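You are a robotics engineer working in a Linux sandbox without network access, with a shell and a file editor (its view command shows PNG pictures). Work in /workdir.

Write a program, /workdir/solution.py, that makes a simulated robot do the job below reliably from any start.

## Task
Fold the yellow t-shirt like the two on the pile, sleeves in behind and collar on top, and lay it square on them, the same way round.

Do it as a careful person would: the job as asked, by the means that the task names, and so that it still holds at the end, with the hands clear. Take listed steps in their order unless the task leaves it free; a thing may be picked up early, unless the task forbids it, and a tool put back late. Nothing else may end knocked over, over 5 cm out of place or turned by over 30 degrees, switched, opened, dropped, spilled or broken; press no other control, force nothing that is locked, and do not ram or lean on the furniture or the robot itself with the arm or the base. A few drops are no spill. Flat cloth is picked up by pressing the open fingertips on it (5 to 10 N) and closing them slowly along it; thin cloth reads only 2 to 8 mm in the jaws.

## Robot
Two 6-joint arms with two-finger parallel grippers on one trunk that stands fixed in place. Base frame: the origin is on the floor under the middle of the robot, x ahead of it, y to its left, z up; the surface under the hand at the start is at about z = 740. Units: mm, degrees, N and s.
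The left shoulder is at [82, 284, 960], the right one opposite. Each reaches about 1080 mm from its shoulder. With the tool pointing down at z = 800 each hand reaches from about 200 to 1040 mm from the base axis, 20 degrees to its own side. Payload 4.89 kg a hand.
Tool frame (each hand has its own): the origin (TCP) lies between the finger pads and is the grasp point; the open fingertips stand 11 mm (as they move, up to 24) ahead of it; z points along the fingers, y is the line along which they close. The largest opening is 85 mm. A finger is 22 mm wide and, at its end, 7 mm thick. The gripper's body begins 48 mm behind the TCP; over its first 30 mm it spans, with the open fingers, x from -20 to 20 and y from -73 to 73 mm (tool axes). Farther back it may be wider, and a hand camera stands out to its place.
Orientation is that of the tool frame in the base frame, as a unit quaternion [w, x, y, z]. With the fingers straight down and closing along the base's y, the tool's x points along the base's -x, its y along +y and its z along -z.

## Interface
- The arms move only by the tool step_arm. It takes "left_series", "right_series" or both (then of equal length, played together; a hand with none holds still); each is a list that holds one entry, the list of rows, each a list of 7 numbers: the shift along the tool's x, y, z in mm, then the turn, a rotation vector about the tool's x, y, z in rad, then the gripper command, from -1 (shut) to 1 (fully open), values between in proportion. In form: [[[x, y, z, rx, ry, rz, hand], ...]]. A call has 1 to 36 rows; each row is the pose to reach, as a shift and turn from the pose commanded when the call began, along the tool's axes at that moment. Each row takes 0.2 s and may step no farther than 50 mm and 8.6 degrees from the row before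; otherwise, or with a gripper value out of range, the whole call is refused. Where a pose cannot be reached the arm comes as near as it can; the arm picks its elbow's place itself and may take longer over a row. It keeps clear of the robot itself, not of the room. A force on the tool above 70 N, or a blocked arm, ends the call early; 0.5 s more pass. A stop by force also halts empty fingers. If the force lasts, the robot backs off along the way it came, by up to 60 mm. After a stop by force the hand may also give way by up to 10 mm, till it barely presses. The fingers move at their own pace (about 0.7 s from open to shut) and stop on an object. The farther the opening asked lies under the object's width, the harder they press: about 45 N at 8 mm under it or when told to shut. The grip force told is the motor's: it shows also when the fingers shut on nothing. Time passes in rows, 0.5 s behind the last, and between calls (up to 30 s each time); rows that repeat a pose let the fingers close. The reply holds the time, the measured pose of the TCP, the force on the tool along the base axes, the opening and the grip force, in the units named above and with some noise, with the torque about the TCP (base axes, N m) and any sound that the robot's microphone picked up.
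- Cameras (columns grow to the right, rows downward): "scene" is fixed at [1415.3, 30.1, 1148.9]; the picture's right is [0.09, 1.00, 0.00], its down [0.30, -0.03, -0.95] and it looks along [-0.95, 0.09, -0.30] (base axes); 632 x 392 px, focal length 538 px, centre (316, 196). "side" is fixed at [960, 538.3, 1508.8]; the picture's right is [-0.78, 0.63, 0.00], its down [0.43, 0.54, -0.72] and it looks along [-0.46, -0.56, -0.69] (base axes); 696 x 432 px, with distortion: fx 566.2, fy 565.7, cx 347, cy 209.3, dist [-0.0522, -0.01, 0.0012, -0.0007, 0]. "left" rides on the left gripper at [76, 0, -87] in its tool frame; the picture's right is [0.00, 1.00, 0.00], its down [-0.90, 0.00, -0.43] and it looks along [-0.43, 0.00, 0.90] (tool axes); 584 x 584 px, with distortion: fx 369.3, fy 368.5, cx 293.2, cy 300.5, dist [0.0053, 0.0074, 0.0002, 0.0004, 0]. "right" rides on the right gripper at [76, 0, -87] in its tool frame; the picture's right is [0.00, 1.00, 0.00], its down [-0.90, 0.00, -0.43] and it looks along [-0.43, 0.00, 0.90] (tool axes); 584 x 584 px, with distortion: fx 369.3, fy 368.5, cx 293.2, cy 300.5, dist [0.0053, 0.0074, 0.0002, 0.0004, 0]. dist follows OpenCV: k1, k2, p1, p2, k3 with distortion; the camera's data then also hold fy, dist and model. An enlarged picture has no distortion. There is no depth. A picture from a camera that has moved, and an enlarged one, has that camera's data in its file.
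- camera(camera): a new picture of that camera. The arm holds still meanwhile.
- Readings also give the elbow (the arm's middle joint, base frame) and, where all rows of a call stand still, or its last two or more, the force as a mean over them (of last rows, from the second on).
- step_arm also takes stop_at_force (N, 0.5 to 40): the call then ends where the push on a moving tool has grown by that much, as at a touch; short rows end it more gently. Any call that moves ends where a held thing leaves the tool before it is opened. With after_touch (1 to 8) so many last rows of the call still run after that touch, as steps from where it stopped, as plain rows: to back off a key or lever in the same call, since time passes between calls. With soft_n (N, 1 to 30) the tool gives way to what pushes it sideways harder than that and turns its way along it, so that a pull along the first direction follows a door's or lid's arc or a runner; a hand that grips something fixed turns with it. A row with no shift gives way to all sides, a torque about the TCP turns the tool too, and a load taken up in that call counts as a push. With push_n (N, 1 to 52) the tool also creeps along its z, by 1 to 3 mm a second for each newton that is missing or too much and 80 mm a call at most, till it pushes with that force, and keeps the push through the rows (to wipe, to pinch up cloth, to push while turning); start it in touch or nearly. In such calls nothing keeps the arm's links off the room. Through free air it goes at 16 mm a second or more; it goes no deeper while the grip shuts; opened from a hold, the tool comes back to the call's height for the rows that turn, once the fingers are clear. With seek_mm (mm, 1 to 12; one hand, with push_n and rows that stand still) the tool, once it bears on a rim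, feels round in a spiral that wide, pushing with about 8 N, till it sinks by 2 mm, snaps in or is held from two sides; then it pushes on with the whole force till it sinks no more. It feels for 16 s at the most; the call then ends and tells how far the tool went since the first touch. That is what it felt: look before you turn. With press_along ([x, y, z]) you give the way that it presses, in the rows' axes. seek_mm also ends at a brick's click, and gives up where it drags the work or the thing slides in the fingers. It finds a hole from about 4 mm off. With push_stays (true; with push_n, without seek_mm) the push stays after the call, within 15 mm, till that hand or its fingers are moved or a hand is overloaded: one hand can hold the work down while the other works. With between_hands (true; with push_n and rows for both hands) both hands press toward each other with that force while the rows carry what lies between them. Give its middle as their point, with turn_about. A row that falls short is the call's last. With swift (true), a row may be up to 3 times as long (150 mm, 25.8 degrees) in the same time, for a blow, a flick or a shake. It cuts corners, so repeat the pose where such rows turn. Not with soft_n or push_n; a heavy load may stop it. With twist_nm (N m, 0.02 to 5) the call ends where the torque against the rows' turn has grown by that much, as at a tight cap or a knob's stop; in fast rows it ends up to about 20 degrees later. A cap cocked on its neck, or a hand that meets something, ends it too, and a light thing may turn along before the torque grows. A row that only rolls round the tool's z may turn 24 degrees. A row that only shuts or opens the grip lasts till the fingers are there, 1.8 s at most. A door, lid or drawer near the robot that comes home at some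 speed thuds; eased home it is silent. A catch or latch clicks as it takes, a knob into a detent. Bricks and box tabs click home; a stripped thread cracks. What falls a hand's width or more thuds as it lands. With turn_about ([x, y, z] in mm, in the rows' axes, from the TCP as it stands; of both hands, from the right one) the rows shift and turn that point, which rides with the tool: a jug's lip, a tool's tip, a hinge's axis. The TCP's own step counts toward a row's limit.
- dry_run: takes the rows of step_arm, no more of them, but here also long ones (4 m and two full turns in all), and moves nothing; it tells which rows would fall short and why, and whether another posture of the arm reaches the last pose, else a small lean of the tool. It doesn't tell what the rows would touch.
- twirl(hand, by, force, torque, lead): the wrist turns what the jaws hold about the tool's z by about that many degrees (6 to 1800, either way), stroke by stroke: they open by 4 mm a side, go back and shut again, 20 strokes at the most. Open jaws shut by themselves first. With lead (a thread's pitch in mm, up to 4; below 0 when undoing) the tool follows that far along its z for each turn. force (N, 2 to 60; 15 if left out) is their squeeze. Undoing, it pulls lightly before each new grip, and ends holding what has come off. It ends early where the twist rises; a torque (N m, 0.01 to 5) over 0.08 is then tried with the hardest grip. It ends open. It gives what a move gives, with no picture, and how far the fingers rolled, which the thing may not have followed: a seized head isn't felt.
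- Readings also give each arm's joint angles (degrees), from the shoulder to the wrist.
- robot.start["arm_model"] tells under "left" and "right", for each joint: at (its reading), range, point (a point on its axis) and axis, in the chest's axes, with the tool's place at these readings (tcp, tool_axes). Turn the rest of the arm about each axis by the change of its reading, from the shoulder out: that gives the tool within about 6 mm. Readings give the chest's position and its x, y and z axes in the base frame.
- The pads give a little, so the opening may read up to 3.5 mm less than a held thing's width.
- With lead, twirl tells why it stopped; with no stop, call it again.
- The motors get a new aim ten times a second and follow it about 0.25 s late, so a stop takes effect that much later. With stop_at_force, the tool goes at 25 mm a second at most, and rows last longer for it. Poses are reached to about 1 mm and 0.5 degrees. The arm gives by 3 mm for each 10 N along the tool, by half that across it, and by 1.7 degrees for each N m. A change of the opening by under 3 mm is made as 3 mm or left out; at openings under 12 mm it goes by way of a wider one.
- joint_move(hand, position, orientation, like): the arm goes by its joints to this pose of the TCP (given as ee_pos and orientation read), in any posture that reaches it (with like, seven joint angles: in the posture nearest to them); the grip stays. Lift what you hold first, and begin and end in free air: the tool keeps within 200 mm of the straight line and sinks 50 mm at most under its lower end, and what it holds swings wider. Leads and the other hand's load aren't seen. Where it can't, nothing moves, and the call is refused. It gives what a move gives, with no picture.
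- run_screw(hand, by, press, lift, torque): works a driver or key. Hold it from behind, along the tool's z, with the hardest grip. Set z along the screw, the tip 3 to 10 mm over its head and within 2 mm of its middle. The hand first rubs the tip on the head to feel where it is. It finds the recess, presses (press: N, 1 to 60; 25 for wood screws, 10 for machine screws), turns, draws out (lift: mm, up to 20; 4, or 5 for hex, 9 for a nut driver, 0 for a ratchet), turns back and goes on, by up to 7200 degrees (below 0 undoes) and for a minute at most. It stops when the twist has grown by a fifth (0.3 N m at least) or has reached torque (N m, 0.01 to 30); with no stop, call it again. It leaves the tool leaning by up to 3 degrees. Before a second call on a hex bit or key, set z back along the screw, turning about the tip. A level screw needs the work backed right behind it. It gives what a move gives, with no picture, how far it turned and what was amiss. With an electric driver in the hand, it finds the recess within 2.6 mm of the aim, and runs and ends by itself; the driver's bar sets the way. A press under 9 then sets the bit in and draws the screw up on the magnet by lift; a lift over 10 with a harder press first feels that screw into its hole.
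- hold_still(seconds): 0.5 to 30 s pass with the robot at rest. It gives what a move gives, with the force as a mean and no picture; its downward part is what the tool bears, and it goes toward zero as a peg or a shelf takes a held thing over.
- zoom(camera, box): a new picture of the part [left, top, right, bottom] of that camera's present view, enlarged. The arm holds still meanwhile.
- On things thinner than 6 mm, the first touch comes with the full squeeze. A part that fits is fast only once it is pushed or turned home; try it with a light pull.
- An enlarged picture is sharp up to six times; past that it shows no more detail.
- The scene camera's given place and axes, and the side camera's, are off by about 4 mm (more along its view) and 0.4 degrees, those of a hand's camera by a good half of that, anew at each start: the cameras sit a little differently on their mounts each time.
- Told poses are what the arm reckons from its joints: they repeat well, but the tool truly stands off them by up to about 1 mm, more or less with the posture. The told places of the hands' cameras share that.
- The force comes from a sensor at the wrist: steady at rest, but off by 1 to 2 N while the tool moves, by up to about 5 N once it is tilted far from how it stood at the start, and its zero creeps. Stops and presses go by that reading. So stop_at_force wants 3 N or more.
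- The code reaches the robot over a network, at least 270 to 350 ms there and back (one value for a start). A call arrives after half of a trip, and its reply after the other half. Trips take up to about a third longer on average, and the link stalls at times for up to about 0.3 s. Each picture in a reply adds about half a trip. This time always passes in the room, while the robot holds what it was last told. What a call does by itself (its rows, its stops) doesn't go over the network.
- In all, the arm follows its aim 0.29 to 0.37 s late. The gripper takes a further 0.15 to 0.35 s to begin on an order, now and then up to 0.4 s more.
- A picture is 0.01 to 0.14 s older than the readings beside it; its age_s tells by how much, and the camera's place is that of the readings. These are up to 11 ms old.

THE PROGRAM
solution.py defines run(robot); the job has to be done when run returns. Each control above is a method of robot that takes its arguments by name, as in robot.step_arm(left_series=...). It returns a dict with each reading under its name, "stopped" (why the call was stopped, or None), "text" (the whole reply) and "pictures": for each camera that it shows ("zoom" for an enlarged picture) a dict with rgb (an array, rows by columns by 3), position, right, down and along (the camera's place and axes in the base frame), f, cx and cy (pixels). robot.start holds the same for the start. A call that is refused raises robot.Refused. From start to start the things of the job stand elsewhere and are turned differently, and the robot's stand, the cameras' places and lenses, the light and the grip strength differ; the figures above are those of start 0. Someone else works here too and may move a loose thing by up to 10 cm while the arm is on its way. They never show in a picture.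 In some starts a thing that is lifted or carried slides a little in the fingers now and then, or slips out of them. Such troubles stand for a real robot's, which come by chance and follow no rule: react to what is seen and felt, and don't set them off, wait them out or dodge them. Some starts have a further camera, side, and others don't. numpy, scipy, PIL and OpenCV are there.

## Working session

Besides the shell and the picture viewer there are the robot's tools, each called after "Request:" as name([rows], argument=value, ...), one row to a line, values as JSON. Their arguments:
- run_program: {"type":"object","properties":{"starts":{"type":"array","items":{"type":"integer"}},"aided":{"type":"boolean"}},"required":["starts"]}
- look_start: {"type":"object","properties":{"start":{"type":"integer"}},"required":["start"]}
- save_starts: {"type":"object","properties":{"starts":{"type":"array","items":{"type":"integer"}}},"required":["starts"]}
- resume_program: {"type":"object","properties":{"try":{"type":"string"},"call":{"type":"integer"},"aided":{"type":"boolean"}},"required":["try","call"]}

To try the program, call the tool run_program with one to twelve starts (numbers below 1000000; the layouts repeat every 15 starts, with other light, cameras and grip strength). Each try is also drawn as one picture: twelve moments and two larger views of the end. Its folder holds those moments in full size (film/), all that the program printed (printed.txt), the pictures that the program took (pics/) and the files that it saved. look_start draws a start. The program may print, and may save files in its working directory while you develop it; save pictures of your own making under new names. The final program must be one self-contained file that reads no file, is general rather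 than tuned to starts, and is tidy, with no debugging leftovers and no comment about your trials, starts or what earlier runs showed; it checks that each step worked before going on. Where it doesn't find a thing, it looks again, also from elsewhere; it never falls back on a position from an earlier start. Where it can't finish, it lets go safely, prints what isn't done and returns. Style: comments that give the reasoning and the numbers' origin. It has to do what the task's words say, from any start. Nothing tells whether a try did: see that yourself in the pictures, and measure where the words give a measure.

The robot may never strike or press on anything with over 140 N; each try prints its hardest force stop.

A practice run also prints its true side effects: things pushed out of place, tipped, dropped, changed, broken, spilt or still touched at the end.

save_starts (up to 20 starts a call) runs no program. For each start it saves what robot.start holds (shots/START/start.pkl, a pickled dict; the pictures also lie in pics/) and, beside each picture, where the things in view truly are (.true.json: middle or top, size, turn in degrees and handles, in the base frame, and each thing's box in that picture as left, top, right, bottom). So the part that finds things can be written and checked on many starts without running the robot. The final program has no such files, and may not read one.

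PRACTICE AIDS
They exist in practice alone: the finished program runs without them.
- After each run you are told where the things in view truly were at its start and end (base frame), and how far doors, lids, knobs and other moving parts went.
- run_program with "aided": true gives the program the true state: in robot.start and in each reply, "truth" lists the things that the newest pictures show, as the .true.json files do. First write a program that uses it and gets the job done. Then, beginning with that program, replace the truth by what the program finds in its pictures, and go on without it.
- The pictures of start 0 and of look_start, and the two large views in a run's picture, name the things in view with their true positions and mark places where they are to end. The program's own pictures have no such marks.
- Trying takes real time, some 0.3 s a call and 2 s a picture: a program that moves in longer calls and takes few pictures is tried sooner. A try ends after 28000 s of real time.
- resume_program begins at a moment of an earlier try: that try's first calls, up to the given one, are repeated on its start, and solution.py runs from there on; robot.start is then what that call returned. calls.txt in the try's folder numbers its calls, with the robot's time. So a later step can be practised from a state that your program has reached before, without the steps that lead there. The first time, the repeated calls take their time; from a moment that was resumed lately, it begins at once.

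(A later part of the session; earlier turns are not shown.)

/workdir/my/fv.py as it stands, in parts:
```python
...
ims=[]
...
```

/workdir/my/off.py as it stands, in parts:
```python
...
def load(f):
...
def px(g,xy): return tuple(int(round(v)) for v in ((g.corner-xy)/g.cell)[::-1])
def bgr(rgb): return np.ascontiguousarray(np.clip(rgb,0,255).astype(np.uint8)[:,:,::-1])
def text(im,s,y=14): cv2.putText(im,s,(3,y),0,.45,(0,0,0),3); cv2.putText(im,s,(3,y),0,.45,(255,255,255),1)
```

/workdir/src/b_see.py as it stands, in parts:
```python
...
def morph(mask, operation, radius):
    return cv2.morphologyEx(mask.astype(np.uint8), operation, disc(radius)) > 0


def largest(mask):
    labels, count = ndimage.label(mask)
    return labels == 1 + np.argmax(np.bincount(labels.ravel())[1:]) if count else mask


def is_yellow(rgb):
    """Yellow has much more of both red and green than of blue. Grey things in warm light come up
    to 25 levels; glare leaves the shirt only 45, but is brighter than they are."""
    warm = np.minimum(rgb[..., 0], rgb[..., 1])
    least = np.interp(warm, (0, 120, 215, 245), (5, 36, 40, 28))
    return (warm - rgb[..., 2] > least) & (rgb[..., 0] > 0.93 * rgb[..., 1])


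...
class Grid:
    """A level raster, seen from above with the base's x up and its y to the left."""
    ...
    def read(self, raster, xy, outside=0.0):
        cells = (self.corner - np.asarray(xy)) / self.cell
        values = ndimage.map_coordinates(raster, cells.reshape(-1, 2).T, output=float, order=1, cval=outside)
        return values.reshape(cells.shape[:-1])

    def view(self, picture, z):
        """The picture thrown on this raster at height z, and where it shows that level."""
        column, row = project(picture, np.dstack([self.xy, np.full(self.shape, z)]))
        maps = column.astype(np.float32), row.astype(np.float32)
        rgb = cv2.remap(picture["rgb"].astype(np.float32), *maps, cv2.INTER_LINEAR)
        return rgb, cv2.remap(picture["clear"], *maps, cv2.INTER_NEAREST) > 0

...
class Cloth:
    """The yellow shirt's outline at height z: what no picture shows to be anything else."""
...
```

Request:
run_program(starts=[0,2,3,4,5,7,8,9,10,12,13,14], aided=true)

```text
start 0: the program ran to its end; ended at 334 s after 117 calls; force stops 0; side effects: child tee is still touched; picture: runs/011_start0/film.png
truly, at the start (base frame, mm): yellow t-shirt middle [801.0, 66.0, 762.0], its own corners (two of the hem, then the upper outer ends) [[767.0, 85.0, 742.0], [749.0, 69.0, 742.0], [782.0, -23.0, 741.0], [730.0, 183.0, 743.0]], the middle of its top edge [817.0, 114.0, 741.0], 27% lying open; folded red t-shirt middle [839.0, -186.0, 771.0], turned -93.0 degrees; folded blue t-shirt middle [849.0, -187.0, 750.0], turned -96.0 degrees
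truly, at the end (base frame, mm): yellow t-shirt middle [408.0, -415.0, 753.0], its own corners (two of the hem, then the upper outer ends) [[414.0, -424.0, 768.0], [401.0, -395.0, 771.0], [419.0, -432.0, 755.0], [391.0, -371.0, 759.0]], the middle of its top edge [286.0, -427.0, 742.0], 30% lying open; folded red t-shirt middle [839.0, -186.0, 771.0], turned -93.0 degrees; folded blue t-shirt middle [849.0, -187.0, 750.0], turned -96.0 degrees

start 2: the program ran to its end; ended at 241 s after 87 calls; force stops 0; side effects: none; picture: runs/011_start2/film.png
truly, at the start (base frame, mm): yellow t-shirt middle [703.0, -82.0, 762.0], its own corners (two of the hem, then the upper outer ends) [[664.0, -74.0, 742.0], [652.0, -95.0, 741.0], [710.0, -173.0, 741.0], [601.0, 9.0, 743.0]], the middle of its top edge [704.0, -32.0, 741.0], 27% lying open; folded red t-shirt middle [740.0, -361.0, 771.0], turned -90.0 degrees; folded blue t-shirt middle [750.0, -358.0, 750.0], turned -92.0 degrees
truly, at the end (base frame, mm): yellow t-shirt middle [792.0, -351.0, 803.0], its own corners (two of the hem, then the upper outer ends) [[684.0, -371.0, 787.0], [717.0, -364.0, 807.0], [809.0, -429.0, 798.0], [821.0, -282.0, 791.0]], the middle of its top edge [783.0, -333.0, 783.0], 27% lying open; folded red t-shirt middle [740.0, -361.0, 771.0], turned -90.0 degrees; folded blue t-shirt middle [750.0, -358.0, 750.0], turned -92.0 degrees

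start 3: the program ran to its end; ended at 243 s after 88 calls; force stops 0; side effects: none; picture: runs/011_start3/film.png
truly, at the start (base frame, mm): yellow t-shirt middle [844.0, -177.0, 762.0], its own corners (two of the hem, then the upper outer ends) [[804.0, -176.0, 742.0], [796.0, -198.0, 741.0], [867.0, -265.0, 741.0], [727.0, -105.0, 743.0]], the middle of its top edge [836.0, -127.0, 741.0], 27% lying open; folded red t-shirt middle [880.0, -485.0, 771.0], turned -69.0 degrees; folded blue t-shirt middle [888.0, -476.0, 750.0], turned -72.0 degrees
truly, at the end (base frame, mm): yellow t-shirt middle [923.0, -459.0, 810.0], its own corners (two of the hem, then the upper outer ends) [[926.0, -434.0, 811.0], [904.0, -462.0, 802.0], [945.0, -445.0, 791.0], [972.0, -352.0, 773.0]], the middle of its top edge [906.0, -463.0, 783.0], 24% lying open; folded red t-shirt middle [890.0, -482.0, 771.0], turned -69.0 degrees; folded blue t-shirt middle [889.0, -476.0, 750.0], turned -72.0 degrees

start 4: the program ran to its end; ended at 243 s after 88 calls; force stops 0; side effects: none; picture: runs/011_start4/film.png
truly, at the start (base frame, mm): yellow t-shirt middle [794.0, -222.0, 762.0], its own corners (two of the hem, then the upper outer ends) [[755.0, -216.0, 742.0], [744.0, -237.0, 741.0], [807.0, -311.0, 741.0], [686.0, -137.0, 742.0]], the middle of its top edge [791.0, -171.0, 741.0], 28% lying open; folded red t-shirt middle [828.0, -521.0, 771.0], turned -88.0 degrees; folded blue t-shirt middle [839.0, -516.0, 750.0], turned -90.0 degrees
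truly, at the end (base frame, mm): yellow t-shirt middle [866.0, -507.0, 799.0], its own corners (two of the hem, then the upper outer ends) [[949.0, -474.0, 778.0], [929.0, -548.0, 793.0], [968.0, -575.0, 745.0], [950.0, -430.0, 757.0]], the middle of its top edge [932.0, -515.0, 786.0], 27% lying open; folded red t-shirt middle [828.0, -521.0, 771.0], turned -88.0 degrees; folded blue t-shirt middle [839.0, -516.0, 750.0], turned -90.0 degrees

start 5: the program ran to its end; ended at 201 s after 71 calls; force stops 0; side effects: none; picture: runs/011_start5/film.png
truly, at the start (base frame, mm): yellow t-shirt middle [708.0, 26.0, 762.0], its own corners (two of the hem, then the upper outer ends) [[669.0, 34.0, 742.0], [657.0, 13.0, 742.0], [715.0, -65.0, 741.0], [607.0, 117.0, 743.0]], the middle of its top edge [709.0, 76.0, 741.0], 27% lying open; folded red t-shirt middle [791.0, -253.0, 771.0], turned -112.0 degrees; folded blue t-shirt middle [800.0, -249.0, 750.0], turned -114.0 degrees
truly, at the end (base frame, mm): yellow t-shirt middle [422.0, -365.0, 748.0], its own corners (two of the hem, then the upper outer ends) [[621.0, -340.0, 755.0], [630.0, -395.0, 762.0], [337.0, -401.0, 760.0], [323.0, -317.0, 756.0]], the middle of its top edge [225.0, -361.0, 744.0], 54% lying open

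start 7: the program ran to its end; ended at 328 s after 116 calls; force stops 0; side effects: none; picture: runs/011_start7/film.png
truly, at the start (base frame, mm): yellow t-shirt middle [733.0, 359.0, 762.0], its own corners (two of the hem, then the upper outer ends) [[696.0, 372.0, 742.0], [682.0, 352.0, 741.0], [731.0, 268.0, 741.0], [647.0, 466.0, 734.0]], the middle of its top edge [739.0, 409.0, 741.0], 27% lying open
truly, at the end (base frame, mm): yellow t-shirt middle [844.0, 70.0, 808.0], its own corners (two of the hem, then the upper outer ends) [[861.0, 126.0, 785.0], [837.0, 85.0, 798.0], [880.0, 74.0, 800.0], [919.0, 159.0, 779.0]], the middle of its top edge [850.0, 31.0, 783.0], 27% lying open; folded red t-shirt middle [793.0, 62.0, 771.0], turned -79.0 degrees; folded blue t-shirt middle [797.0, 74.0, 750.0], turned -82.0 degrees

start 8: the program ran to its end; ended at 225 s after 83 calls; force stops 0; side effects: none; picture: runs/011_start8/film.png
truly, at the start (base frame, mm): yellow t-shirt middle [842.0, -171.0, 762.0], its own corners (two of the hem, then the upper outer ends) [[802.0, -172.0, 742.0], [796.0, -195.0, 741.0], [871.0, -257.0, 741.0], [721.0, -107.0, 743.0]], the middle of its top edge [830.0, -122.0, 741.0], 27% lying open; folded red t-shirt middle [807.0, -482.0, 771.0], turned -105.0 degrees; folded blue t-shirt middle [817.0, -482.0, 750.0], turned -107.0 degrees
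truly, at the end (base frame, mm): yellow t-shirt middle [842.0, -490.0, 796.0], its own corners (two of the hem, then the upper outer ends) [[917.0, -510.0, 781.0], [818.0, -523.0, 789.0], [908.0, -589.0, 743.0], [966.0, -405.0, 743.0]], the middle of its top edge [936.0, -482.0, 765.0], 29% lying open; folded red t-shirt middle [807.0, -482.0, 771.0], turned -105.0 degrees; folded blue t-shirt middle [817.0, -482.0, 750.0], turned -107.0 degrees

start 9: the program ran to its end; ended at 331 s after 113 calls; force stops 0; side effects: child tee is still touched; picture: runs/011_start9/film.png
truly, at the start (base frame, mm): yellow t-shirt middle [836.0, -206.0, 762.0], its own corners (two of the hem, then the upper outer ends) [[798.0, -200.0, 742.0], [786.0, -221.0, 742.0], [847.0, -296.0, 741.0], [731.0, -119.0, 743.0]], the middle of its top edge [835.0, -156.0, 741.0], 27% lying open
truly, at the end (base frame, mm): yellow t-shirt middle [834.0, -216.0, 759.0], its own corners (two of the hem, then the upper outer ends) [[777.0, -212.0, 742.0], [782.0, -232.0, 742.0], [849.0, -298.0, 741.0], [731.0, -118.0, 742.0]], the middle of its top edge [835.0, -156.0, 741.0], 28% lying open; folded blue t-shirt middle [905.0, -485.0, 750.0], turned -80.0 degrees; folded red t-shirt middle [895.0, -497.0, 771.0], turned -78.0 degrees

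start 10: the program ran to its end; ended at 227 s after 83 calls; force stops 0; side effects: none; picture: runs/011_start10/film.png
truly, at the start (base frame, mm): yellow t-shirt middle [743.0, 20.0, 766.0], its own corners (two of the hem, then the upper outer ends) [[707.0, 34.0, 742.0], [694.0, 14.0, 742.0], [750.0, -66.0, 741.0], [648.0, 110.0, 741.0]], the middle of its top edge [748.0, 75.0, 741.0], 24% lying open; folded red t-shirt middle [766.0, -286.0, 771.0], turned -95.0 degrees; folded blue t-shirt middle [776.0, -287.0, 750.0], turned -97.0 degrees
truly, at the end (base frame, mm): yellow t-shirt middle [798.0, -288.0, 800.0], its own corners (two of the hem, then the upper outer ends) [[874.0, -247.0, 783.0], [840.0, -318.0, 792.0], [898.0, -355.0, 764.0], [897.0, -231.0, 755.0]], the middle of its top edge [861.0, -257.0, 783.0], 27% lying open; folded red t-shirt middle [766.0, -286.0, 771.0], turned -95.0 degrees; folded blue t-shirt middle [776.0, -287.0, 750.0], turned -97.0 degrees

start 12: the program ran to its end; ended at 332 s after 116 calls; force stops 1, the hardest at 70 N; side effects: child tee is still touched; picture: runs/011_start12/film.png
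truly, at the start (base frame, mm): yellow t-shirt middle [759.0, -105.0, 762.0], its own corners (two of the hem, then the upper outer ends) [[721.0, -97.0, 742.0], [709.0, -117.0, 742.0], [766.0, -196.0, 741.0], [658.0, -13.0, 743.0]], the middle of its top edge [760.0, -55.0, 741.0], 27% lying open; folded red t-shirt middle [808.0, -429.0, 771.0], turned -114.0 degrees; folded blue t-shirt middle [817.0, -424.0, 750.0], turned -116.0 degrees
truly, at the end (base frame, mm): yellow t-shirt middle [436.0, -327.0, 746.0], its own corners (two of the hem, then the upper outer ends) [[639.0, -163.0, 751.0], [661.0, -359.0, 756.0], [354.0, -380.0, 752.0], [332.0, -186.0, 741.0]], the middle of its top edge [245.0, -362.0, 742.0], 74% lying open

start 13: the program ran to its end; ended at 330 s after 121 calls; force stops 3, the hardest at 70 N; side effects: none; picture: runs/011_start13/film.png
truly, at the start (base frame, mm): yellow t-shirt middle [696.0, 330.0, 762.0], its own corners (two of the hem, then the upper outer ends) [[660.0, 346.0, 742.0], [645.0, 328.0, 742.0], [685.0, 240.0, 741.0], [615.0, 440.0, 743.0]], the middle of its top edge [708.0, 379.0, 741.0], 27% lying open; folded red t-shirt middle [749.0, 60.0, 771.0], turned -64.0 degrees; folded blue t-shirt middle [756.0, 65.0, 750.0], turned -67.0 degrees
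truly, at the end (base frame, mm): yellow t-shirt middle [465.0, -233.0, 757.0], its own corners (two of the hem, then the upper outer ends) [[428.0, -65.0, 766.0], [406.0, -131.0, 742.0], [444.0, -318.0, 741.0], [526.0, -301.0, 778.0]], the middle of its top edge [455.0, -390.0, 756.0], 31% lying open

start 14: the program ran to its end; ended at 225 s after 82 calls; force stops 0; side effects: none; picture: runs/011_start14/film.png
truly, at the start (base frame, mm): yellow t-shirt middle [774.0, 52.0, 762.0], its own corners (two of the hem, then the upper outer ends) [[738.0, 67.0, 742.0], [722.0, 49.0, 741.0], [764.0, -39.0, 741.0], [695.0, 165.0, 737.0]], the middle of its top edge [784.0, 101.0, 741.0], 27% lying open; folded red t-shirt middle [777.0, -283.0, 771.0], turned -72.0 degrees; folded blue t-shirt middle [786.0, -273.0, 750.0], turned -75.0 degrees
truly, at the end (base frame, mm): yellow t-shirt middle [801.0, -275.0, 800.0], its own corners (two of the hem, then the upper outer ends) [[835.0, -200.0, 783.0], [877.0, -288.0, 786.0], [915.0, -324.0, 750.0], [835.0, -164.0, 756.0]], the middle of its top edge [861.0, -253.0, 787.0], 28% lying open; folded red t-shirt middle [777.0, -283.0, 771.0], turned -72.0 degrees; folded blue t-shirt middle [786.0, -273.0, 750.0], turned -75.0 degrees
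```

```bash
cd /workdir; for s in 0 2 3 4 5 7 8 9 10 12 13 14; do grep -v "^t=" runs/011_start$s/log.txt | grep -v "^pile\|^  " | cut -c1-75 | awk '{printf "%s | ", ($1=="pic"? ($2 ~ /_s$/ ? "" : $2) : $0)} END{print "\n"}' | sed 's/|  | /| /g; s/|  | /| /g;s/|  | /| /g' | cut -c1-1500; done
```

```text
start 0 (1, 2, 36) | p07_o | p08_o | p09_o | lay ([340.0, -200.0], 190, (0, 0), 6) | p10_o | p11_o | p12_o | lay ([340.0, -200.0], 190, (0, 0), 6) | p13_o | p14_o | p15_o | lay ([340.0, -200.0], 190, (0, 0), 6) | p16_o | flat? False 1.1 304.2 100.0 298.0 | lay ([680.0, -380.0], 5, (0, 0), 5) | p17_o | flat? True 0.4 317.0 138.7 414.0 | frame [694.3, -379.1] -173.0 317.0 | p18_fLv1n0 | p19_fLv1n0 | shift [-1.0, -0.2] 0.1 0.5 | p20_fLv1n1 | shift [-0.2, -1.8] -0.3 1.6 | p21_fRv2n0 | shift [1.0, 0.4] 0.2 0.6 | p22_fRv2n1 | shift [0.4, -1.1] 0.2 0.9 | strip [492.2, -409.1] -173.3 197.0 428.8 | p23_fpress | p24_half | p25_half | pack [394.6, -416.7] -173.1 195.5 240.7 | p26_side | time up | 

start 2 (3, 4, 26) | p07_o | p08_o | p09_o | lay ([270.0, -320.0], 170, (0, 0), 22) | p10_o | flat? False 1.3 310.9 94.7 271.0 | lay ([620.0, -80.0], 40, (0, 0), 44) | p11_o | flat? True 0.9 314.6 136.9 416.0 | frame [639.8, -70.8] -139.4 314.6 | p12_fLv3n0 | shift [-0.0, 0.5] -0.2 2.3 | p13_fLv3n1 | shift [-1.5, -1.3] 0.1 1.9 | p14_fRv4n0 | shift [0.3, -0.1] 0.1 0.6 | p15_fRv4n1 | shift [0.2, 0.3] 0.4 0.9 | p16_fRv4n2 | shift [0.8, -0.6] -0.0 0.8 | strip [485.5, -208.1] -140.7 200.0 428.9 | p17_half | pack [422.1, -266.2] -143.4 193.0 261.2 | p18_side | p19_end | end [4.8, 12.0] 0.3 166.0 246.8 | p20_last | 

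start 3 (5, 6, 36) | p07_o | p08_o | p09_o | lay ([330.0, -410.0], 180, (0, 0), 10) | p10_o | flat? False 1.2 312.5 97.7 276.0 | lay ([700.0, -390.0], 10, (0, 0), 16) | p11_o | flat? True 0.4 315.2 139.4 418.0 | frame [715.1, -398.2] -171.4 315.2 | p12_fLv5n0 | shift [-1.5, -1.5] 0.2 0.7 | p13_fLv5n1 | shift [-0.5, -0.3] -0.1 0.6 | p14_fRv6n0 | shift [0.9, -0.2] 0.1 0.6 | p15_fRv6n1 | shift [0.8, -0.5] -0.1 0.7 | strip [508.5, -433.2] -172.0 197.0 431.3 | p16_half | p17_half | pack [424.9, -446.3] -171.4 198.5 253.7 | p18_side | p19_end | end [9.8, 18.3] -4.5 163.0 256.7 | p20_last | 

start 4 (2, 1, 26) | p07_o | p08_o | p09_o | lay ([330.0, -410.0], 180, (0, 0), 15) | p10_o | flat? False 1.3 311.7 98.8 280.0 | lay ([690.0, -230.0], 40, (0, 0), 31) | p11_o | flat? True 0.2 319.7 140.0 420.0 | frame [714.9, -220.9] -139.8 319.7 | p12_fLv2n0 | shift [0.4, 0.9] -0.2 0.7 | p13_fLv2n1 | shift [-1.3, -1.0] 0.1 1.3 | p14_fRv1n0 | shift [0.8, -0.1] 0.1 0.6 | p15_fRv1n1 | shift [0.1, -0.1] 0.0 0.8 | strip [550.3, -352.2] -140.5 205.5 431.1 | p16_fpress | p17_half | pack [469.6, -421.3] -143.3 202.5 215.3 | p18_side | p19_end | end [6.6, 24.8] -2.5 181.0 247.8 | p20_last | 

start 5 (4, 3, 36) | p07_o | p08_o | p09_o | lay ([320.0, -330.0], 190, (0, 0), 7) | p10_o | flat? False 1.4 313.8 97.8 273.0 | lay ([620.0, -360.0], 0, (0, 0), 9) | p11_o | flat? True 0.7 317.8 140.0 415.0 | frame [633.2, -355.4] -177.0 317.8 | p12_fLv4n0 | shift [0.2, -0.2] -0.1 0.8 | p13_fLv4n1 | shift [-1.1, -0.5] 0.0 0.7 | p14_fLv4n2 | shift [-1.1, -1.2] -0.0 2.0 | p15_fRv3n0 | shift [0.8, -0.5] 0.1 0.7 | p16_fRv3n1 | shift [0.8, -0.0] 0.0 0.6 | strip [430.0, -365.2] -178.1 197.0 429.3 | MISHAP an edge is out of reach | Traceback (most recent call last): | <run_path>.Mishap: an edge is out of reach | 

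start 7 (6, 5, 26) | p07_o | p08_o | p09_o | lay ([290.0, 10.0], 180, (180, 0), 5) | p10_o | p11_o | p12_o | lay ([290.0, 10.0], 180, (0, 0), 5) | p13_o | flat? False 0.7 317.9 101.7 288.0 | lay ([620.0, -100.0], 0, (0, 0), 7) | p14_o | flat? True 0.9 316.6 138.2 414.0 | frame [636.3, -112.3] 176.1 316.6 | p15_fLv6n0 | shift [5.0, 2.5] -0.2 1.6 | p16_fLv6n1 | shift [-1.2, -0.3] 0.1 0.9 | p17_fRv5n0 | shift [1.2, -1.7] -0.2 1.0 | p18_fRv5n1 | shift [0.5, 1.0] 0.1 0.7 | MISHAP a pinch missed the cloth | p19_fRv5n2 | shift [0.2, -0.8] 0.1 0.9 | p20_fRv5n2 | shift [0.9, -0.7] 0.0 0.7 | strip [430.1, -105.5] 176.6 205.0 424.7 | p21_half | p22_half | pack [340.7, -101.7] 174.1 197.5 246.2 | p23_side | p24_end | end [-3.9, 38.4] -4.9 177.0 282.2 | p25_last | 

start 8 (1, 3, 36) | p07_o | p08_o | p09_o | lay ([310.0, -380.0], 180, (0, 0), 12) | p10_o | flat? False 1.3 315.1 101.4 284.0 | lay ([680.0, -170.0], 45, (0, 0), 31) | p11_o | flat? True 0.4 321.1 143.8 422.0 | frame [697.8, -165.9] -135.3 321.1 | p12_fLv1n0 | shift [0.3, 0.3] -0.1 0.5 | p13_fLv1n1 | shift [0.4, -1.2] -0.2 1.1 | p14_fRv3n0 | shift [0.5, 0.2] 0.1 0.5 | p15_fRv3n1 | shift [1.1, 0.1] -0.1 0.7 | strip [550.8, -314.2] -134.4 203.0 433.8 | p16_half | pack [478.6, -388.9] -130.1 201.0 224.7 | p17_side | p18_end | end [-0.8, 24.3] 5.8 176.5 251.0 | p19_last | 

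start 9 (3, 2, 46) | p07_o | p08_o | p09_o | lay None | lay None | lay None | p10_o | p11_o | p12_o | lay None | lay None | p13_o | p14_o | p15_o | lay None | lay None | p16_o | p17_o | p18_o | lay None | lay None | p19_o | p20_o | p21_o | lay None | lay None | p22_o | p23_o | p24_o | lay None | lay None | p25_o | p26_o | p27_o | lay None | lay None | p28_o | p29_o | p30_o | lay None | lay None | time up | 

start 10 (2, 6, 36) | p07_o | p08_o | p09_o | lay ([280.0, -200.0], 170, (0, 0), 20) | p10_o | flat? False 1.8 309.7 98.5 277.0 | lay ([640.0, 10.0], 40, (0, 0), 21) | p11_o | flat? True 0.4 316.0 135.2 413.0 | frame [653.6, 17.7] -139.2 316.0 | p12_fLv2n0 | shift [-0.1, 0.4] -0.1 0.8 | p13_fLv2n1 | shift [-0.2, -0.2] -0.2 1.0 | p14_fRv6n0 | shift [0.6, 0.0] 0.0 0.6 | p15_fRv6n1 | shift [0.9, 0.1] -0.0 0.7 | strip [494.9, -118.4] -140.3 200.5 417.7 | p16_half | pack [422.8, -180.8] -137.2 201.0 220.8 | p17_side | p18_end | end [1.9, 23.2] -2.1 174.0 263.2 | p19_last | 

start 12 (4, 1, 46) | p07_o | p08_o | p09_o | lay ([320.0, -350.0], 180, (0, 0), 9) | MISHAP stopped in row 5 (right hand): the held thing left the tool; the com | p10_o | p11_o | p12_o | lay ([320.0, -350.0], 180, (180, 0), 9) | p13_o | p14_o | p15_o | lay ([320.0, -350.0], 180, (0, 0), 9) | MISHAP stopped in row 24 (right hand): the force on the tool passed its lim | p16_o | p17_o | p18_o | lay ([320.0, -350.0], 180, (0, 0), 9) | p19_o | flat? False 1.0 306.6 100.4 295.0 | lay ([640.0, -340.0], 5, (0, 0), 25) | p20_o | flat? True 0.7 315.4 141.0 428.0 | frame [659.3, -315.2] -170.3 315.4 | MISHAP a pinch missed the cloth | p21_fLv4n0 | shift [-0.8, -0.7] 0.1 0.6 | p22_fLv4n0 | shift [-0.3, -0.8] -0.0 0.5 | p23_fLv4n1 | shift [-0.8, -0.3] -0.1 0.6 | p24_fLv4n2 | shift [-0.9, -0.6] -0.1 0.8 | time up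 | 

start 13 (6, 4, 36) | p07_o | p08_o | p09_o | lay None | lay ([330.0, -260.0], 190, (180, 0), 7) | MISHAP stopped in row 5 (right hand): the held thing left the tool; the com | p10_o | p11_o | p12_o | lay ([330.0, -260.0], 190, (0, 0), 7) | p13_o | p14_o | p15_o | lay ([330.0, -260.0], 190, (0, 0), 7) | MISHAP stopped in row 28 (right hand): the force on the tool passed its lim | p16_o | p17_o | p18_o | lay ([330.0, -260.0], 190, (0, 0), 7) | MISHAP stopped in row 30 (right hand): the force on the tool passed its lim | p19_o | p20_o | p21_o | lay ([330.0, -260.0], 190, (0, 0), 7) | MISHAP stopped in row 28 (right hand): the force on the tool passed its lim | p22_o | p23_o | p24_o | lay ([330.0, -260.0], 190, (0, 0), 7) | MISHAP stopped in row 29 (right hand): the held thing left the tool; the co | p25_o | p26_o | p27_o | lay None | lay ([330.0, -260.0], 190, (0, 0), 7) | MISHAP stopped in row 4 (right hand): the held thing left the tool; the com | time up | 

start 14 (3, 3, 26) | p07_o | p08_o | p09_o | lay ([300.0, -330.0], 190, (0, 0), 8) | p10_o | flat? False 1.2 307.4 93.9 273.0 | lay ([640.0, 0.0], 40, (0, 0), 17) | p11_o | flat? True 1.1 315.1 135.2 413.0 | frame [650.0, 18.6] -136.9 315.1 | p12_fLv3n0 | shift [0.1, 0.1] 0.0 0.7 | p13_fLv3n1 | shift [-1.0, -0.8] -0.2 1.9 | p14_fRv3n0 | shift [0.6, -0.2] 0.0 0.5 | p15_fRv3n1 | shift [0.5, 0.0] 0.1 0.5 | strip [501.6, -119.4] -137.6 196.5 425.0 | p16_half | pack [421.7, -189.2] -133.7 193.0 217.9 | p17_side | p18_end | end [0.1, 14.8] -1.7 187.0 242.1 | p19_last | 
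```

```bash
cd /workdir && cat my/fv.py my/osheet.py; cat > my/pk.py <<'EOF'
"""sheet of pictures cropped about the yellow blob: pk.py RUN starts regex cols size [last]"""
exec(open('/workdir/my/off.py').read()); import re
run,starts,rx,cols,size=sys.argv[1],sys.argv[2].split(','),sys.argv[3],int(sys.argv[4]),int(sys.argv[5]); ims=[]
for s in starts:
    fs=[f for f in sorted(glob.glob(f'/workdir/runs/{run}_start{s}/p*.pkl')) if re.search(rx,f.split('/')[-1])]
    if len(sys.argv)>6: fs=fs[-int(sys.argv[6]):]
    for f in fs:
        p,t,d=load(f); rgb=p['rgb']; m=largest(morph(is_yellow(rgb.astype(float))&(p['clear']>0),cv2.MORPH_OPEN,2))
        if m.sum()<50: m[:]=1
        y,x=np.nonzero(m); c=np.array([(x.min()+x.max())/2,(y.min()+y.max())/2]); h=max(np.ptp(x),np.ptp(y))*.5+22
        k=size/(2*h); im=cv2.warpAffine(bgr(rgb),np.array([[k,0,size/2-k*c[0]],[0,k,size/2-k*c[1]]]),(size,size),flags=cv2.INTER_CUBIC); text(im,s+' '+f.split('/')[-1][:-4]); ims.append(im)
ims+=[ims[0]*0]*(-len(ims)%cols); cv2.imwrite('/workdir/my/v.png',np.vstack([np.hstack(ims[i:i+cols]) for i in range(0,len(ims),cols)]))
EOF
rm -f my/v.png; python3 my/pk.py 011 0,2,3,4,5,7,8,10,14 '_fR|fpress' 5 380 1
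```

```text
"""fv.py DIR regex cols [size]: shirt-frame views using the logged frame"""
exec(open('/workdir/my/off.py').read())
import re
ims=[]
for D in sys.argv[1].split(','):
    fr=[l for l in open(f'/workdir/runs/{D}/log.txt') if l.startswith('frame')]
    if not fr: continue
    n=[float(x) for x in re.findall(r'-?\d+\.?\d*',fr[-1])]; F=Frame(n[:2],way(n[2])); row=[]
    for f in sorted(glob.glob(f'/workdir/runs/{D}/p*.pkl')):
        nm=f.split('/')[-1][:-4]
        if not re.search(sys.argv[2],nm): continue
        p,t,d=load(f)
        V,U=np.meshgrid(np.arange(450,-50,-1.),np.arange(230,-230,-1.),indexing='ij'); xy=F.at(U,V)
        c,r=project(p,np.dstack([xy,np.full(U.shape,750.)])); im=bgr(cv2.remap(p['rgb'],c.astype('f4'),r.astype('f4'),cv2.INTER_CUBIC))
        for u in(-94,0,94): im[::4,230-u]=(255,0,0)
        for v in range(0,401,100): im[450-v,::6]=(255,0,0)
        if t:
          for q in t['own_corners']+[t['neck']]:
            u,v=F.own(np.array(q[:2])); cv2.circle(im,(int(230-u),int(450-v)),3,(0,0,255),-1)
        cv2.putText(im,f"{D[-7:]} {nm} h={t['top_z']-740 if t else 0:.0f}",(3,20),0,.65,(255,255,255),2); row.append(im)
    if ',' in sys.argv[1]:
        row=row[-int(sys.argv[3]):] if len(row)>int(sys.argv[3]) and 'all' not in sys.argv else row
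        while 'pad' in sys.argv and len(row)%int(sys.argv[3]): row.append(np.zeros((500,460,3),np.uint8))
    ims+=row
cv2.imwrite('/workdir/my/v.png',mont(ims,int(sys.argv[3]),int(sys.argv[4]) if len(sys.argv)>4 else 500))
"""ortho contact sheet: osheet.py RUN starts pattern cols h half"""
exec(open('/workdir/my/off.py').read())
run,starts,pat,cols,h,half=sys.argv[1],sys.argv[2].split(','),sys.argv[3],int(sys.argv[4]),int(sys.argv[5]),int(sys.argv[6])
import re
ims=[]
for s in starts:
    row=[]
    for f in sorted(glob.glob(f'/workdir/runs/{run}_start{s}/p*.pkl')):
        n=f.split('/')[-1][:-4]
        if not re.search(pat,n): continue
        p,t,d=load(f); H=p['position'][2]-745
        if 'top' in sys.argv and H<520 and n.endswith('_o'): continue
        aim=p['along']*np.cos(.19)-p['down']*np.sin(.19); c=p['position']+aim*H/-aim[2]
        if aim[2]>-.72: im=bgr(p['rgb'][40:400,110:470])
        else:
            g=Grid(c,half+60,4.); cl=Cloth(g,[p],748)
            g=Grid(cl.centre if cl.found else c,half,2*half/h); im=bgr(g.view(p,748 if 'end' not in n else 790)[0])
        im=cv2.resize(im,(h,h)); text(im,f"{s} {n} t={d['t']:.0f}"); row.append(im)
    if 'rows' in sys.argv:
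        row=row[:cols*2]
        while len(row)%cols: row.append(np.zeros((h,h,3),np.uint8))
    ims+=row
cv2.imwrite('/workdir/my/v.png',mont(ims,cols,h))
```

View /workdir/my/v.png

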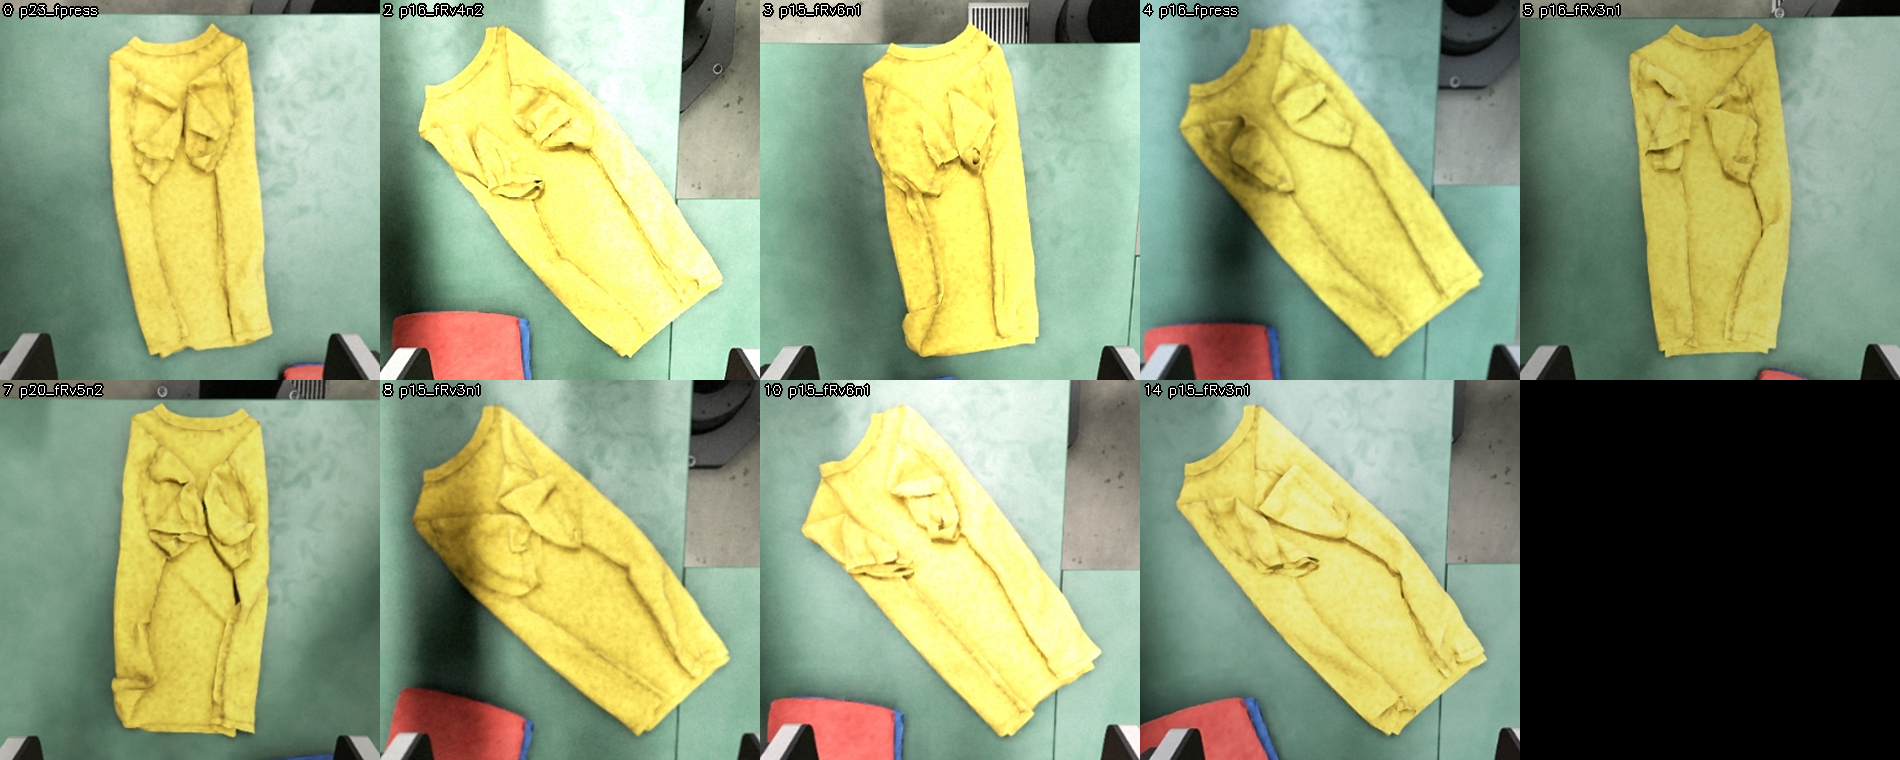

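```bash
cd /workdir && rm -f my/v.png; python3 my/pk.py 011 0,2,3,4,7,8,10,14 '_half|_side' 6 315; cp my/v.png my/v2.png; rm my/v.png;  python3 my/pk.py 011 2,3,4,7,8,10,14 '_end|_last' 6 315
```

```text
(no output)
```

View /workdir/my/v2.png

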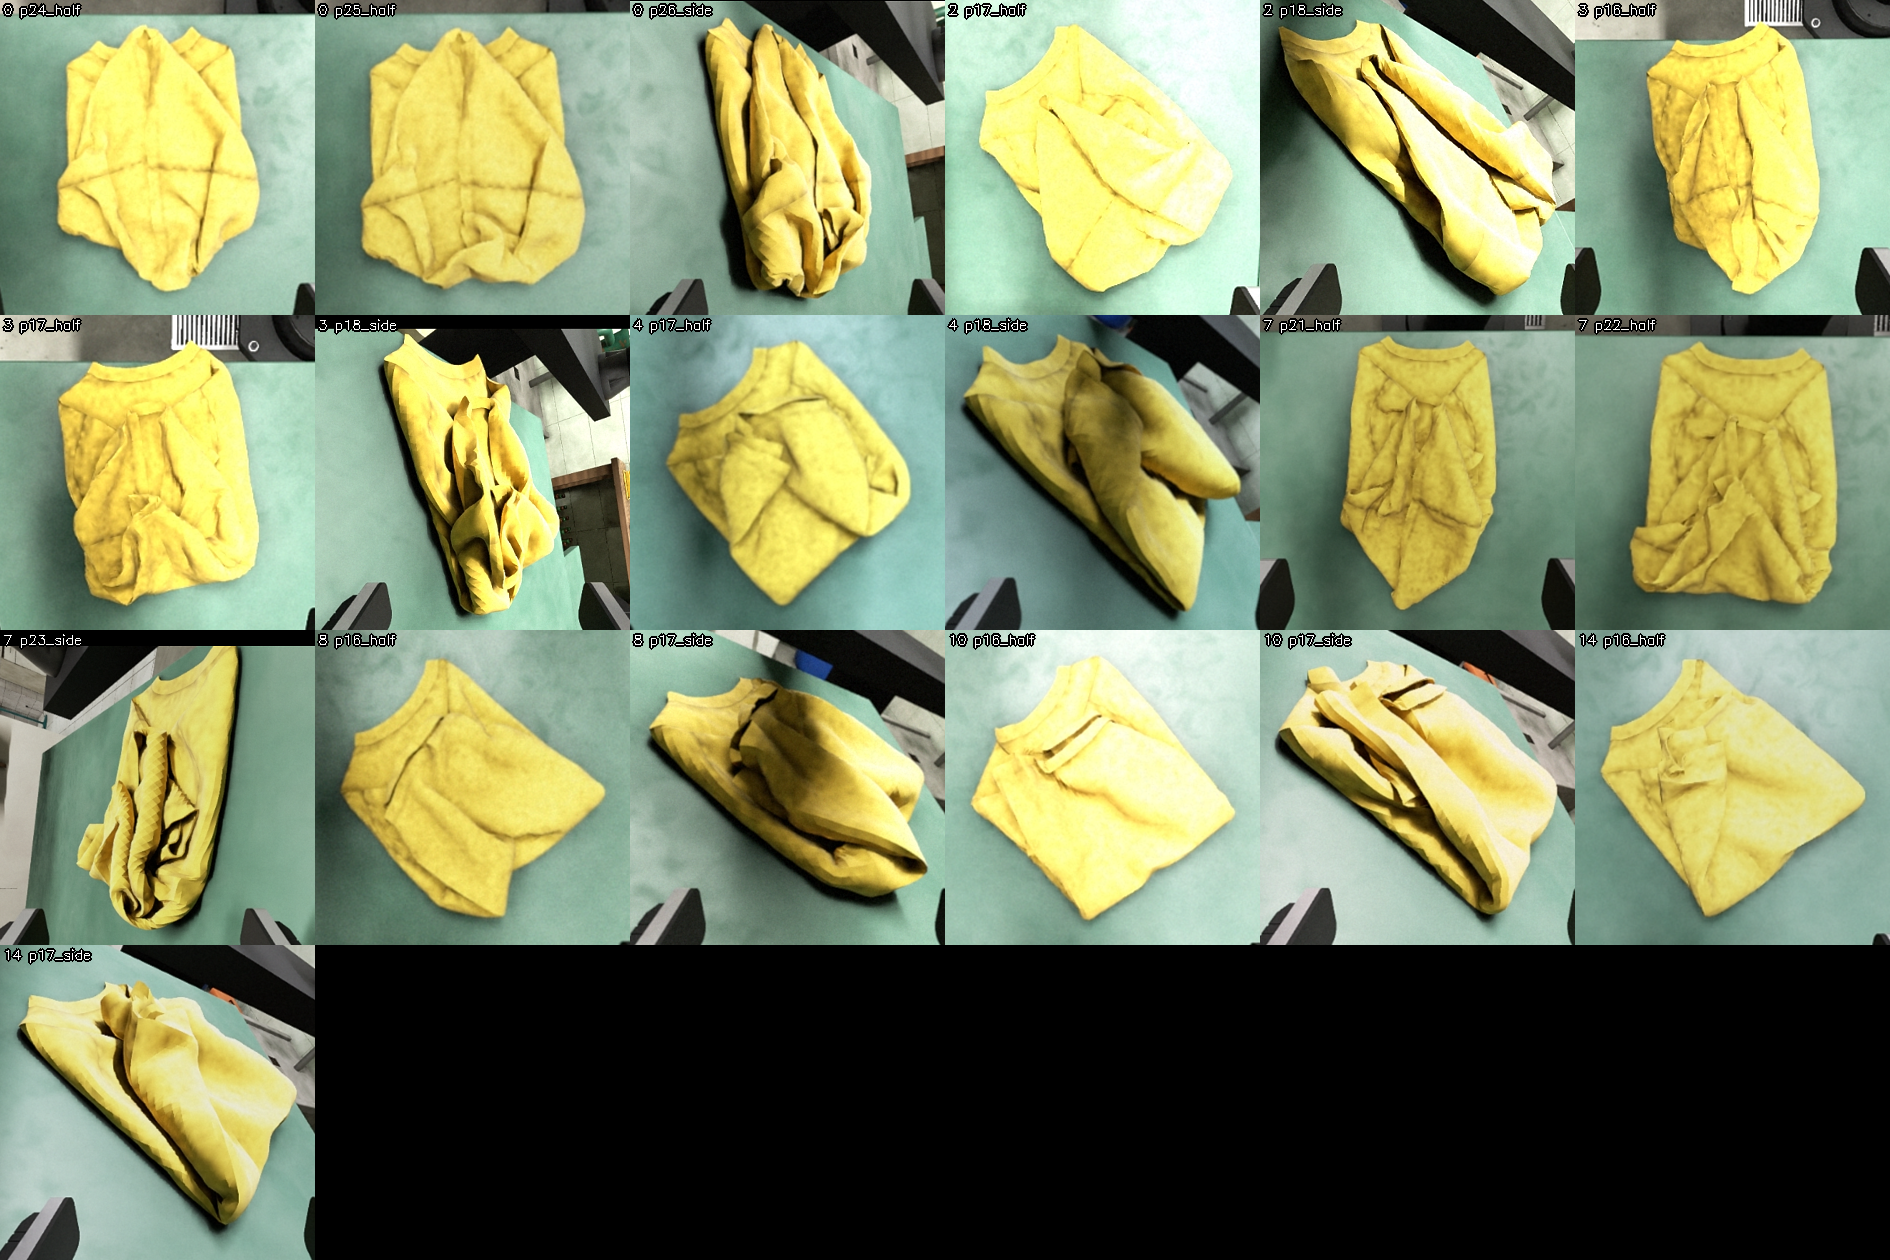

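View /workdir/my/v.png

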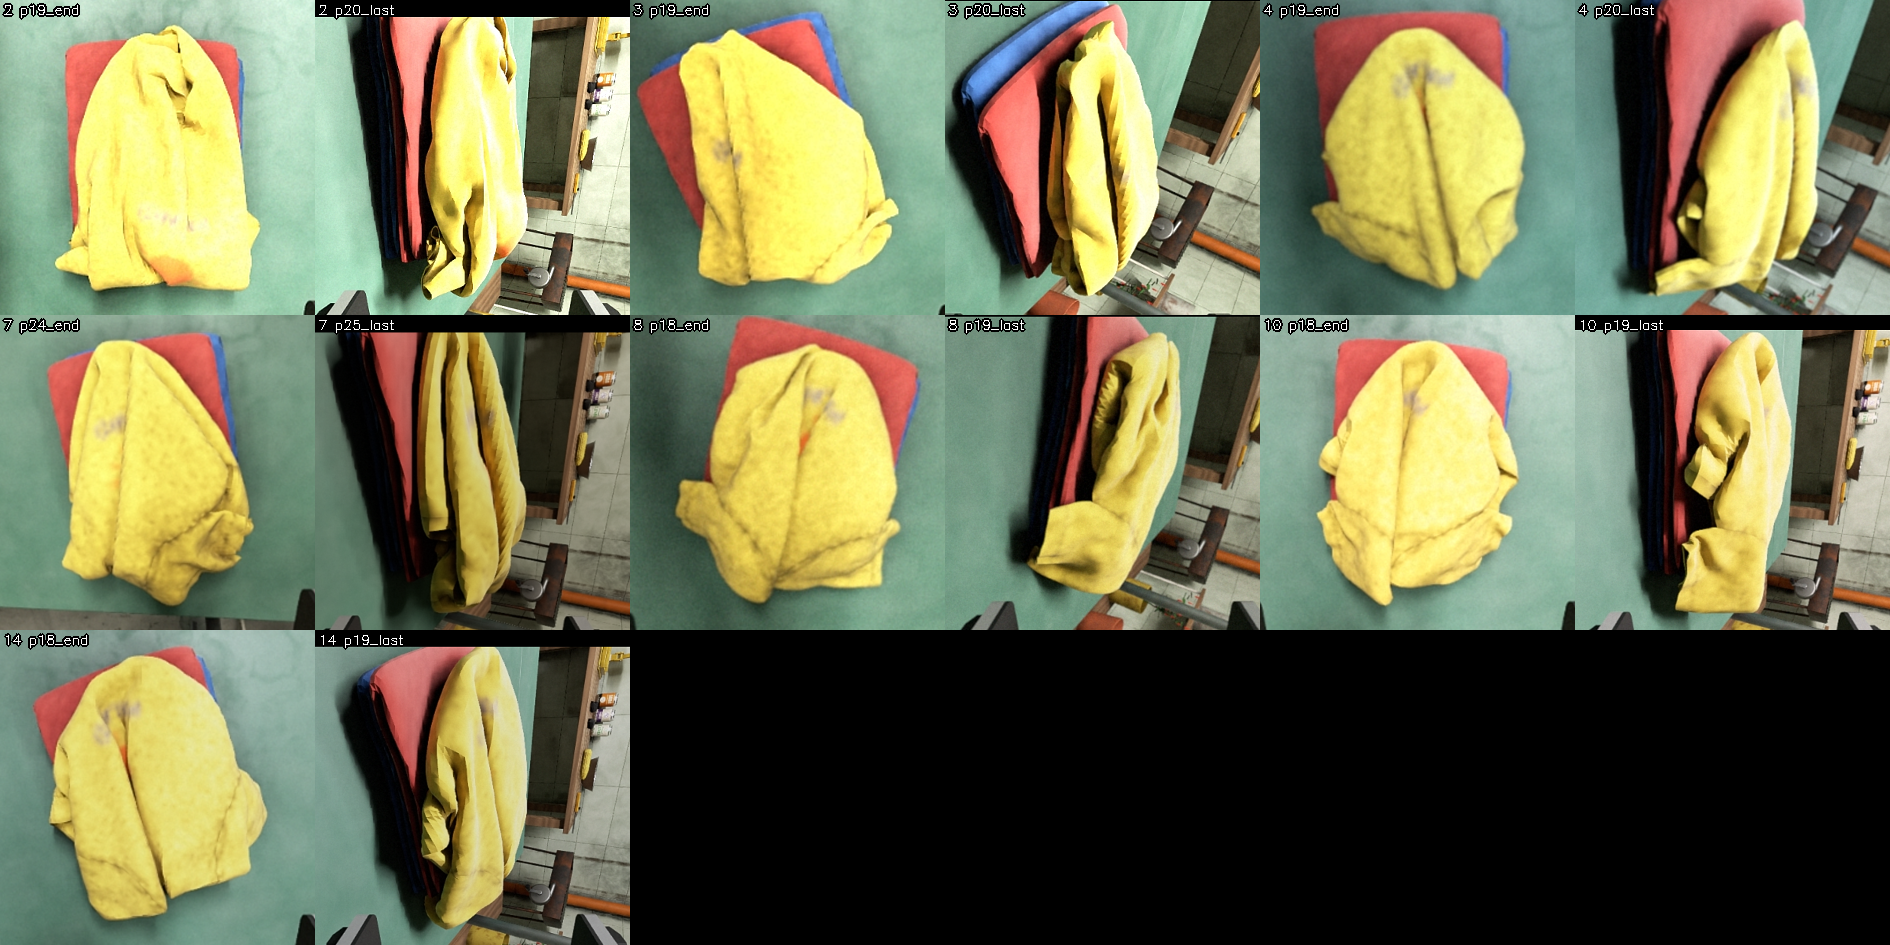

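```bash
cd /workdir && for s in 0 4 10 14; do grep "^pic" runs/011_start$s/log.txt | grep -v "_s " | sed -E 's/pic (p[0-9]+_[A-Za-z0-9]+) (#[0-9]+).*top_z.: ([0-9.]+).*/\1\2:\3/' | tr '\n' ' '; echo; done; tail -22 runs/011_start10/log.txt | grep "^t=" | cut -c1-120; rm -f my/v.png; python3 - <<'EOF'
import sys; sys.argv=['','011','0','x','1','1']
exec(open('/workdir/my/off.py').read())
ims=[]
for s,f in((0,'p17_o'),(4,'p11_o'),(14,'p11_o'),(4,'p10_o'),(14,'p10_o'),(0,'p16_o')):
    p,t,d=load(f'/workdir/runs/011_start{s}/{f}.pkl'); c=Cloth(Grid(p['position'][:2],450,2.),[p],745); g=Grid(c.centre,280,.9); im=bgr(g.view(p,745)[0]); text(im,f'{s} {f}')
    for q in t['own_corners']: cv2.circle(im,px(g,np.array(q[:2])),3,(0,0,255),-1)
    ims.append(im)
cv2.imwrite('my/v.png',np.vstack([np.hstack(ims[:3]),np.hstack(ims[3:])]))
EOF
```

```text
p07_o#23:809.0 p08_o#26:809.0 p09_o#29:809.0 p10_o#37:808.0 p11_o#40:808.0 p12_o#43:808.0 p13_o#52:789.0 p14_o#55:789.0 p15_o#58:789.0 p16_o#67:772.0 p17_o#75:769.0 p18_fLv1n0#80:778.0 p19_fLv1n0#83:778.0 p20_fLv1n1#88:772.0 p21_fRv2n0#93:780.0 p22_fRv2n1#98:771.0 p23_fpress#103:771.0 p24_half#108:788.0 p25_half#113:794.0 p26_side#116:794.0 
p07_o#23:809.0 p08_o#26:809.0 p09_o#29:809.0 p10_o#38:771.0 p11_o#46:771.0 p12_fLv2n0#51:776.0 p13_fLv2n1#56:774.0 p14_fRv1n0#61:775.0 p15_fRv1n1#66:775.0 p16_fpress#71:774.0 p17_half#76:800.0 p18_side#79:800.0 p19_end#85:850.0 p20_last#88:850.0 
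p07_o#23:817.0 p08_o#26:817.0 p09_o#29:817.0 p10_o#38:764.0 p11_o#46:776.0 p12_fLv2n0#51:783.0 p13_fLv2n1#56:781.0 p14_fRv6n0#61:780.0 p15_fRv6n1#66:780.0 p16_half#71:785.0 p17_side#74:785.0 p18_end#80:835.0 p19_last#83:835.0 
p07_o#23:809.0 p08_o#26:809.0 p09_o#29:809.0 p10_o#37:774.0 p11_o#45:768.0 p12_fLv3n0#50:781.0 p13_fLv3n1#55:770.0 p14_fRv3n0#60:772.0 p15_fRv3n1#65:772.0 p16_half#70:800.0 p17_side#73:800.0 p18_end#79:831.0 p19_last#82:831.0 
t=168.0 #62 real=36 | r23 [521, 69, 766] F=[-3.6, 1.3, 10.1] w=2.0 
t=172.4 #63 real=43 | r15 [622, -34, 868] F=[0.3, 0.3, -0.4] w=22.0 
t=174.9 #64 real=3 | r8 [549, -106, 1196] F=[-0.8, -0.5, -0.8] w=84.8 
t=183.0 #67 real=39 | r23 [641, 3, 767] F=[1.1, 1.7, 6.4] w=3.2 
t=190.1 #68 real=73 | r27 [337, -249, 891] F=[-0.4, 0.1, 0.7] w=22.0 
t=192.6 #69 real=4 | r8 [470, -182, 1117] F=[-0.6, 0.1, -0.2] w=85.2 
t=197.3 #72 real=4 | r8 [580, -293, 820] F=[-0.2, 0.3, 1.0] w=85.2 
t=206.1 #75 real=46 | r26 [481, -128, 768] F=[1.2, 2.3, 8.3] w=6.0 
t=211.1 #76 real=57 | r20 [908, -299, 1029] F=[-1.2, -0.4, -0.2] w=3.6 
t=216.3 #77 real=54 | r18 [597, -278, 914] F=[0.5, -0.3, 0.8] w=29.6 
t=219.9 #78 real=4 | r13 [778, -297, 1122] F=[-0.9, -0.9, -0.2] w=84.8 
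t=225.3 #81 real=4 | r8 [808, -488, 878] F=[0.4, 0.5, 2.1] w=84.8 
```

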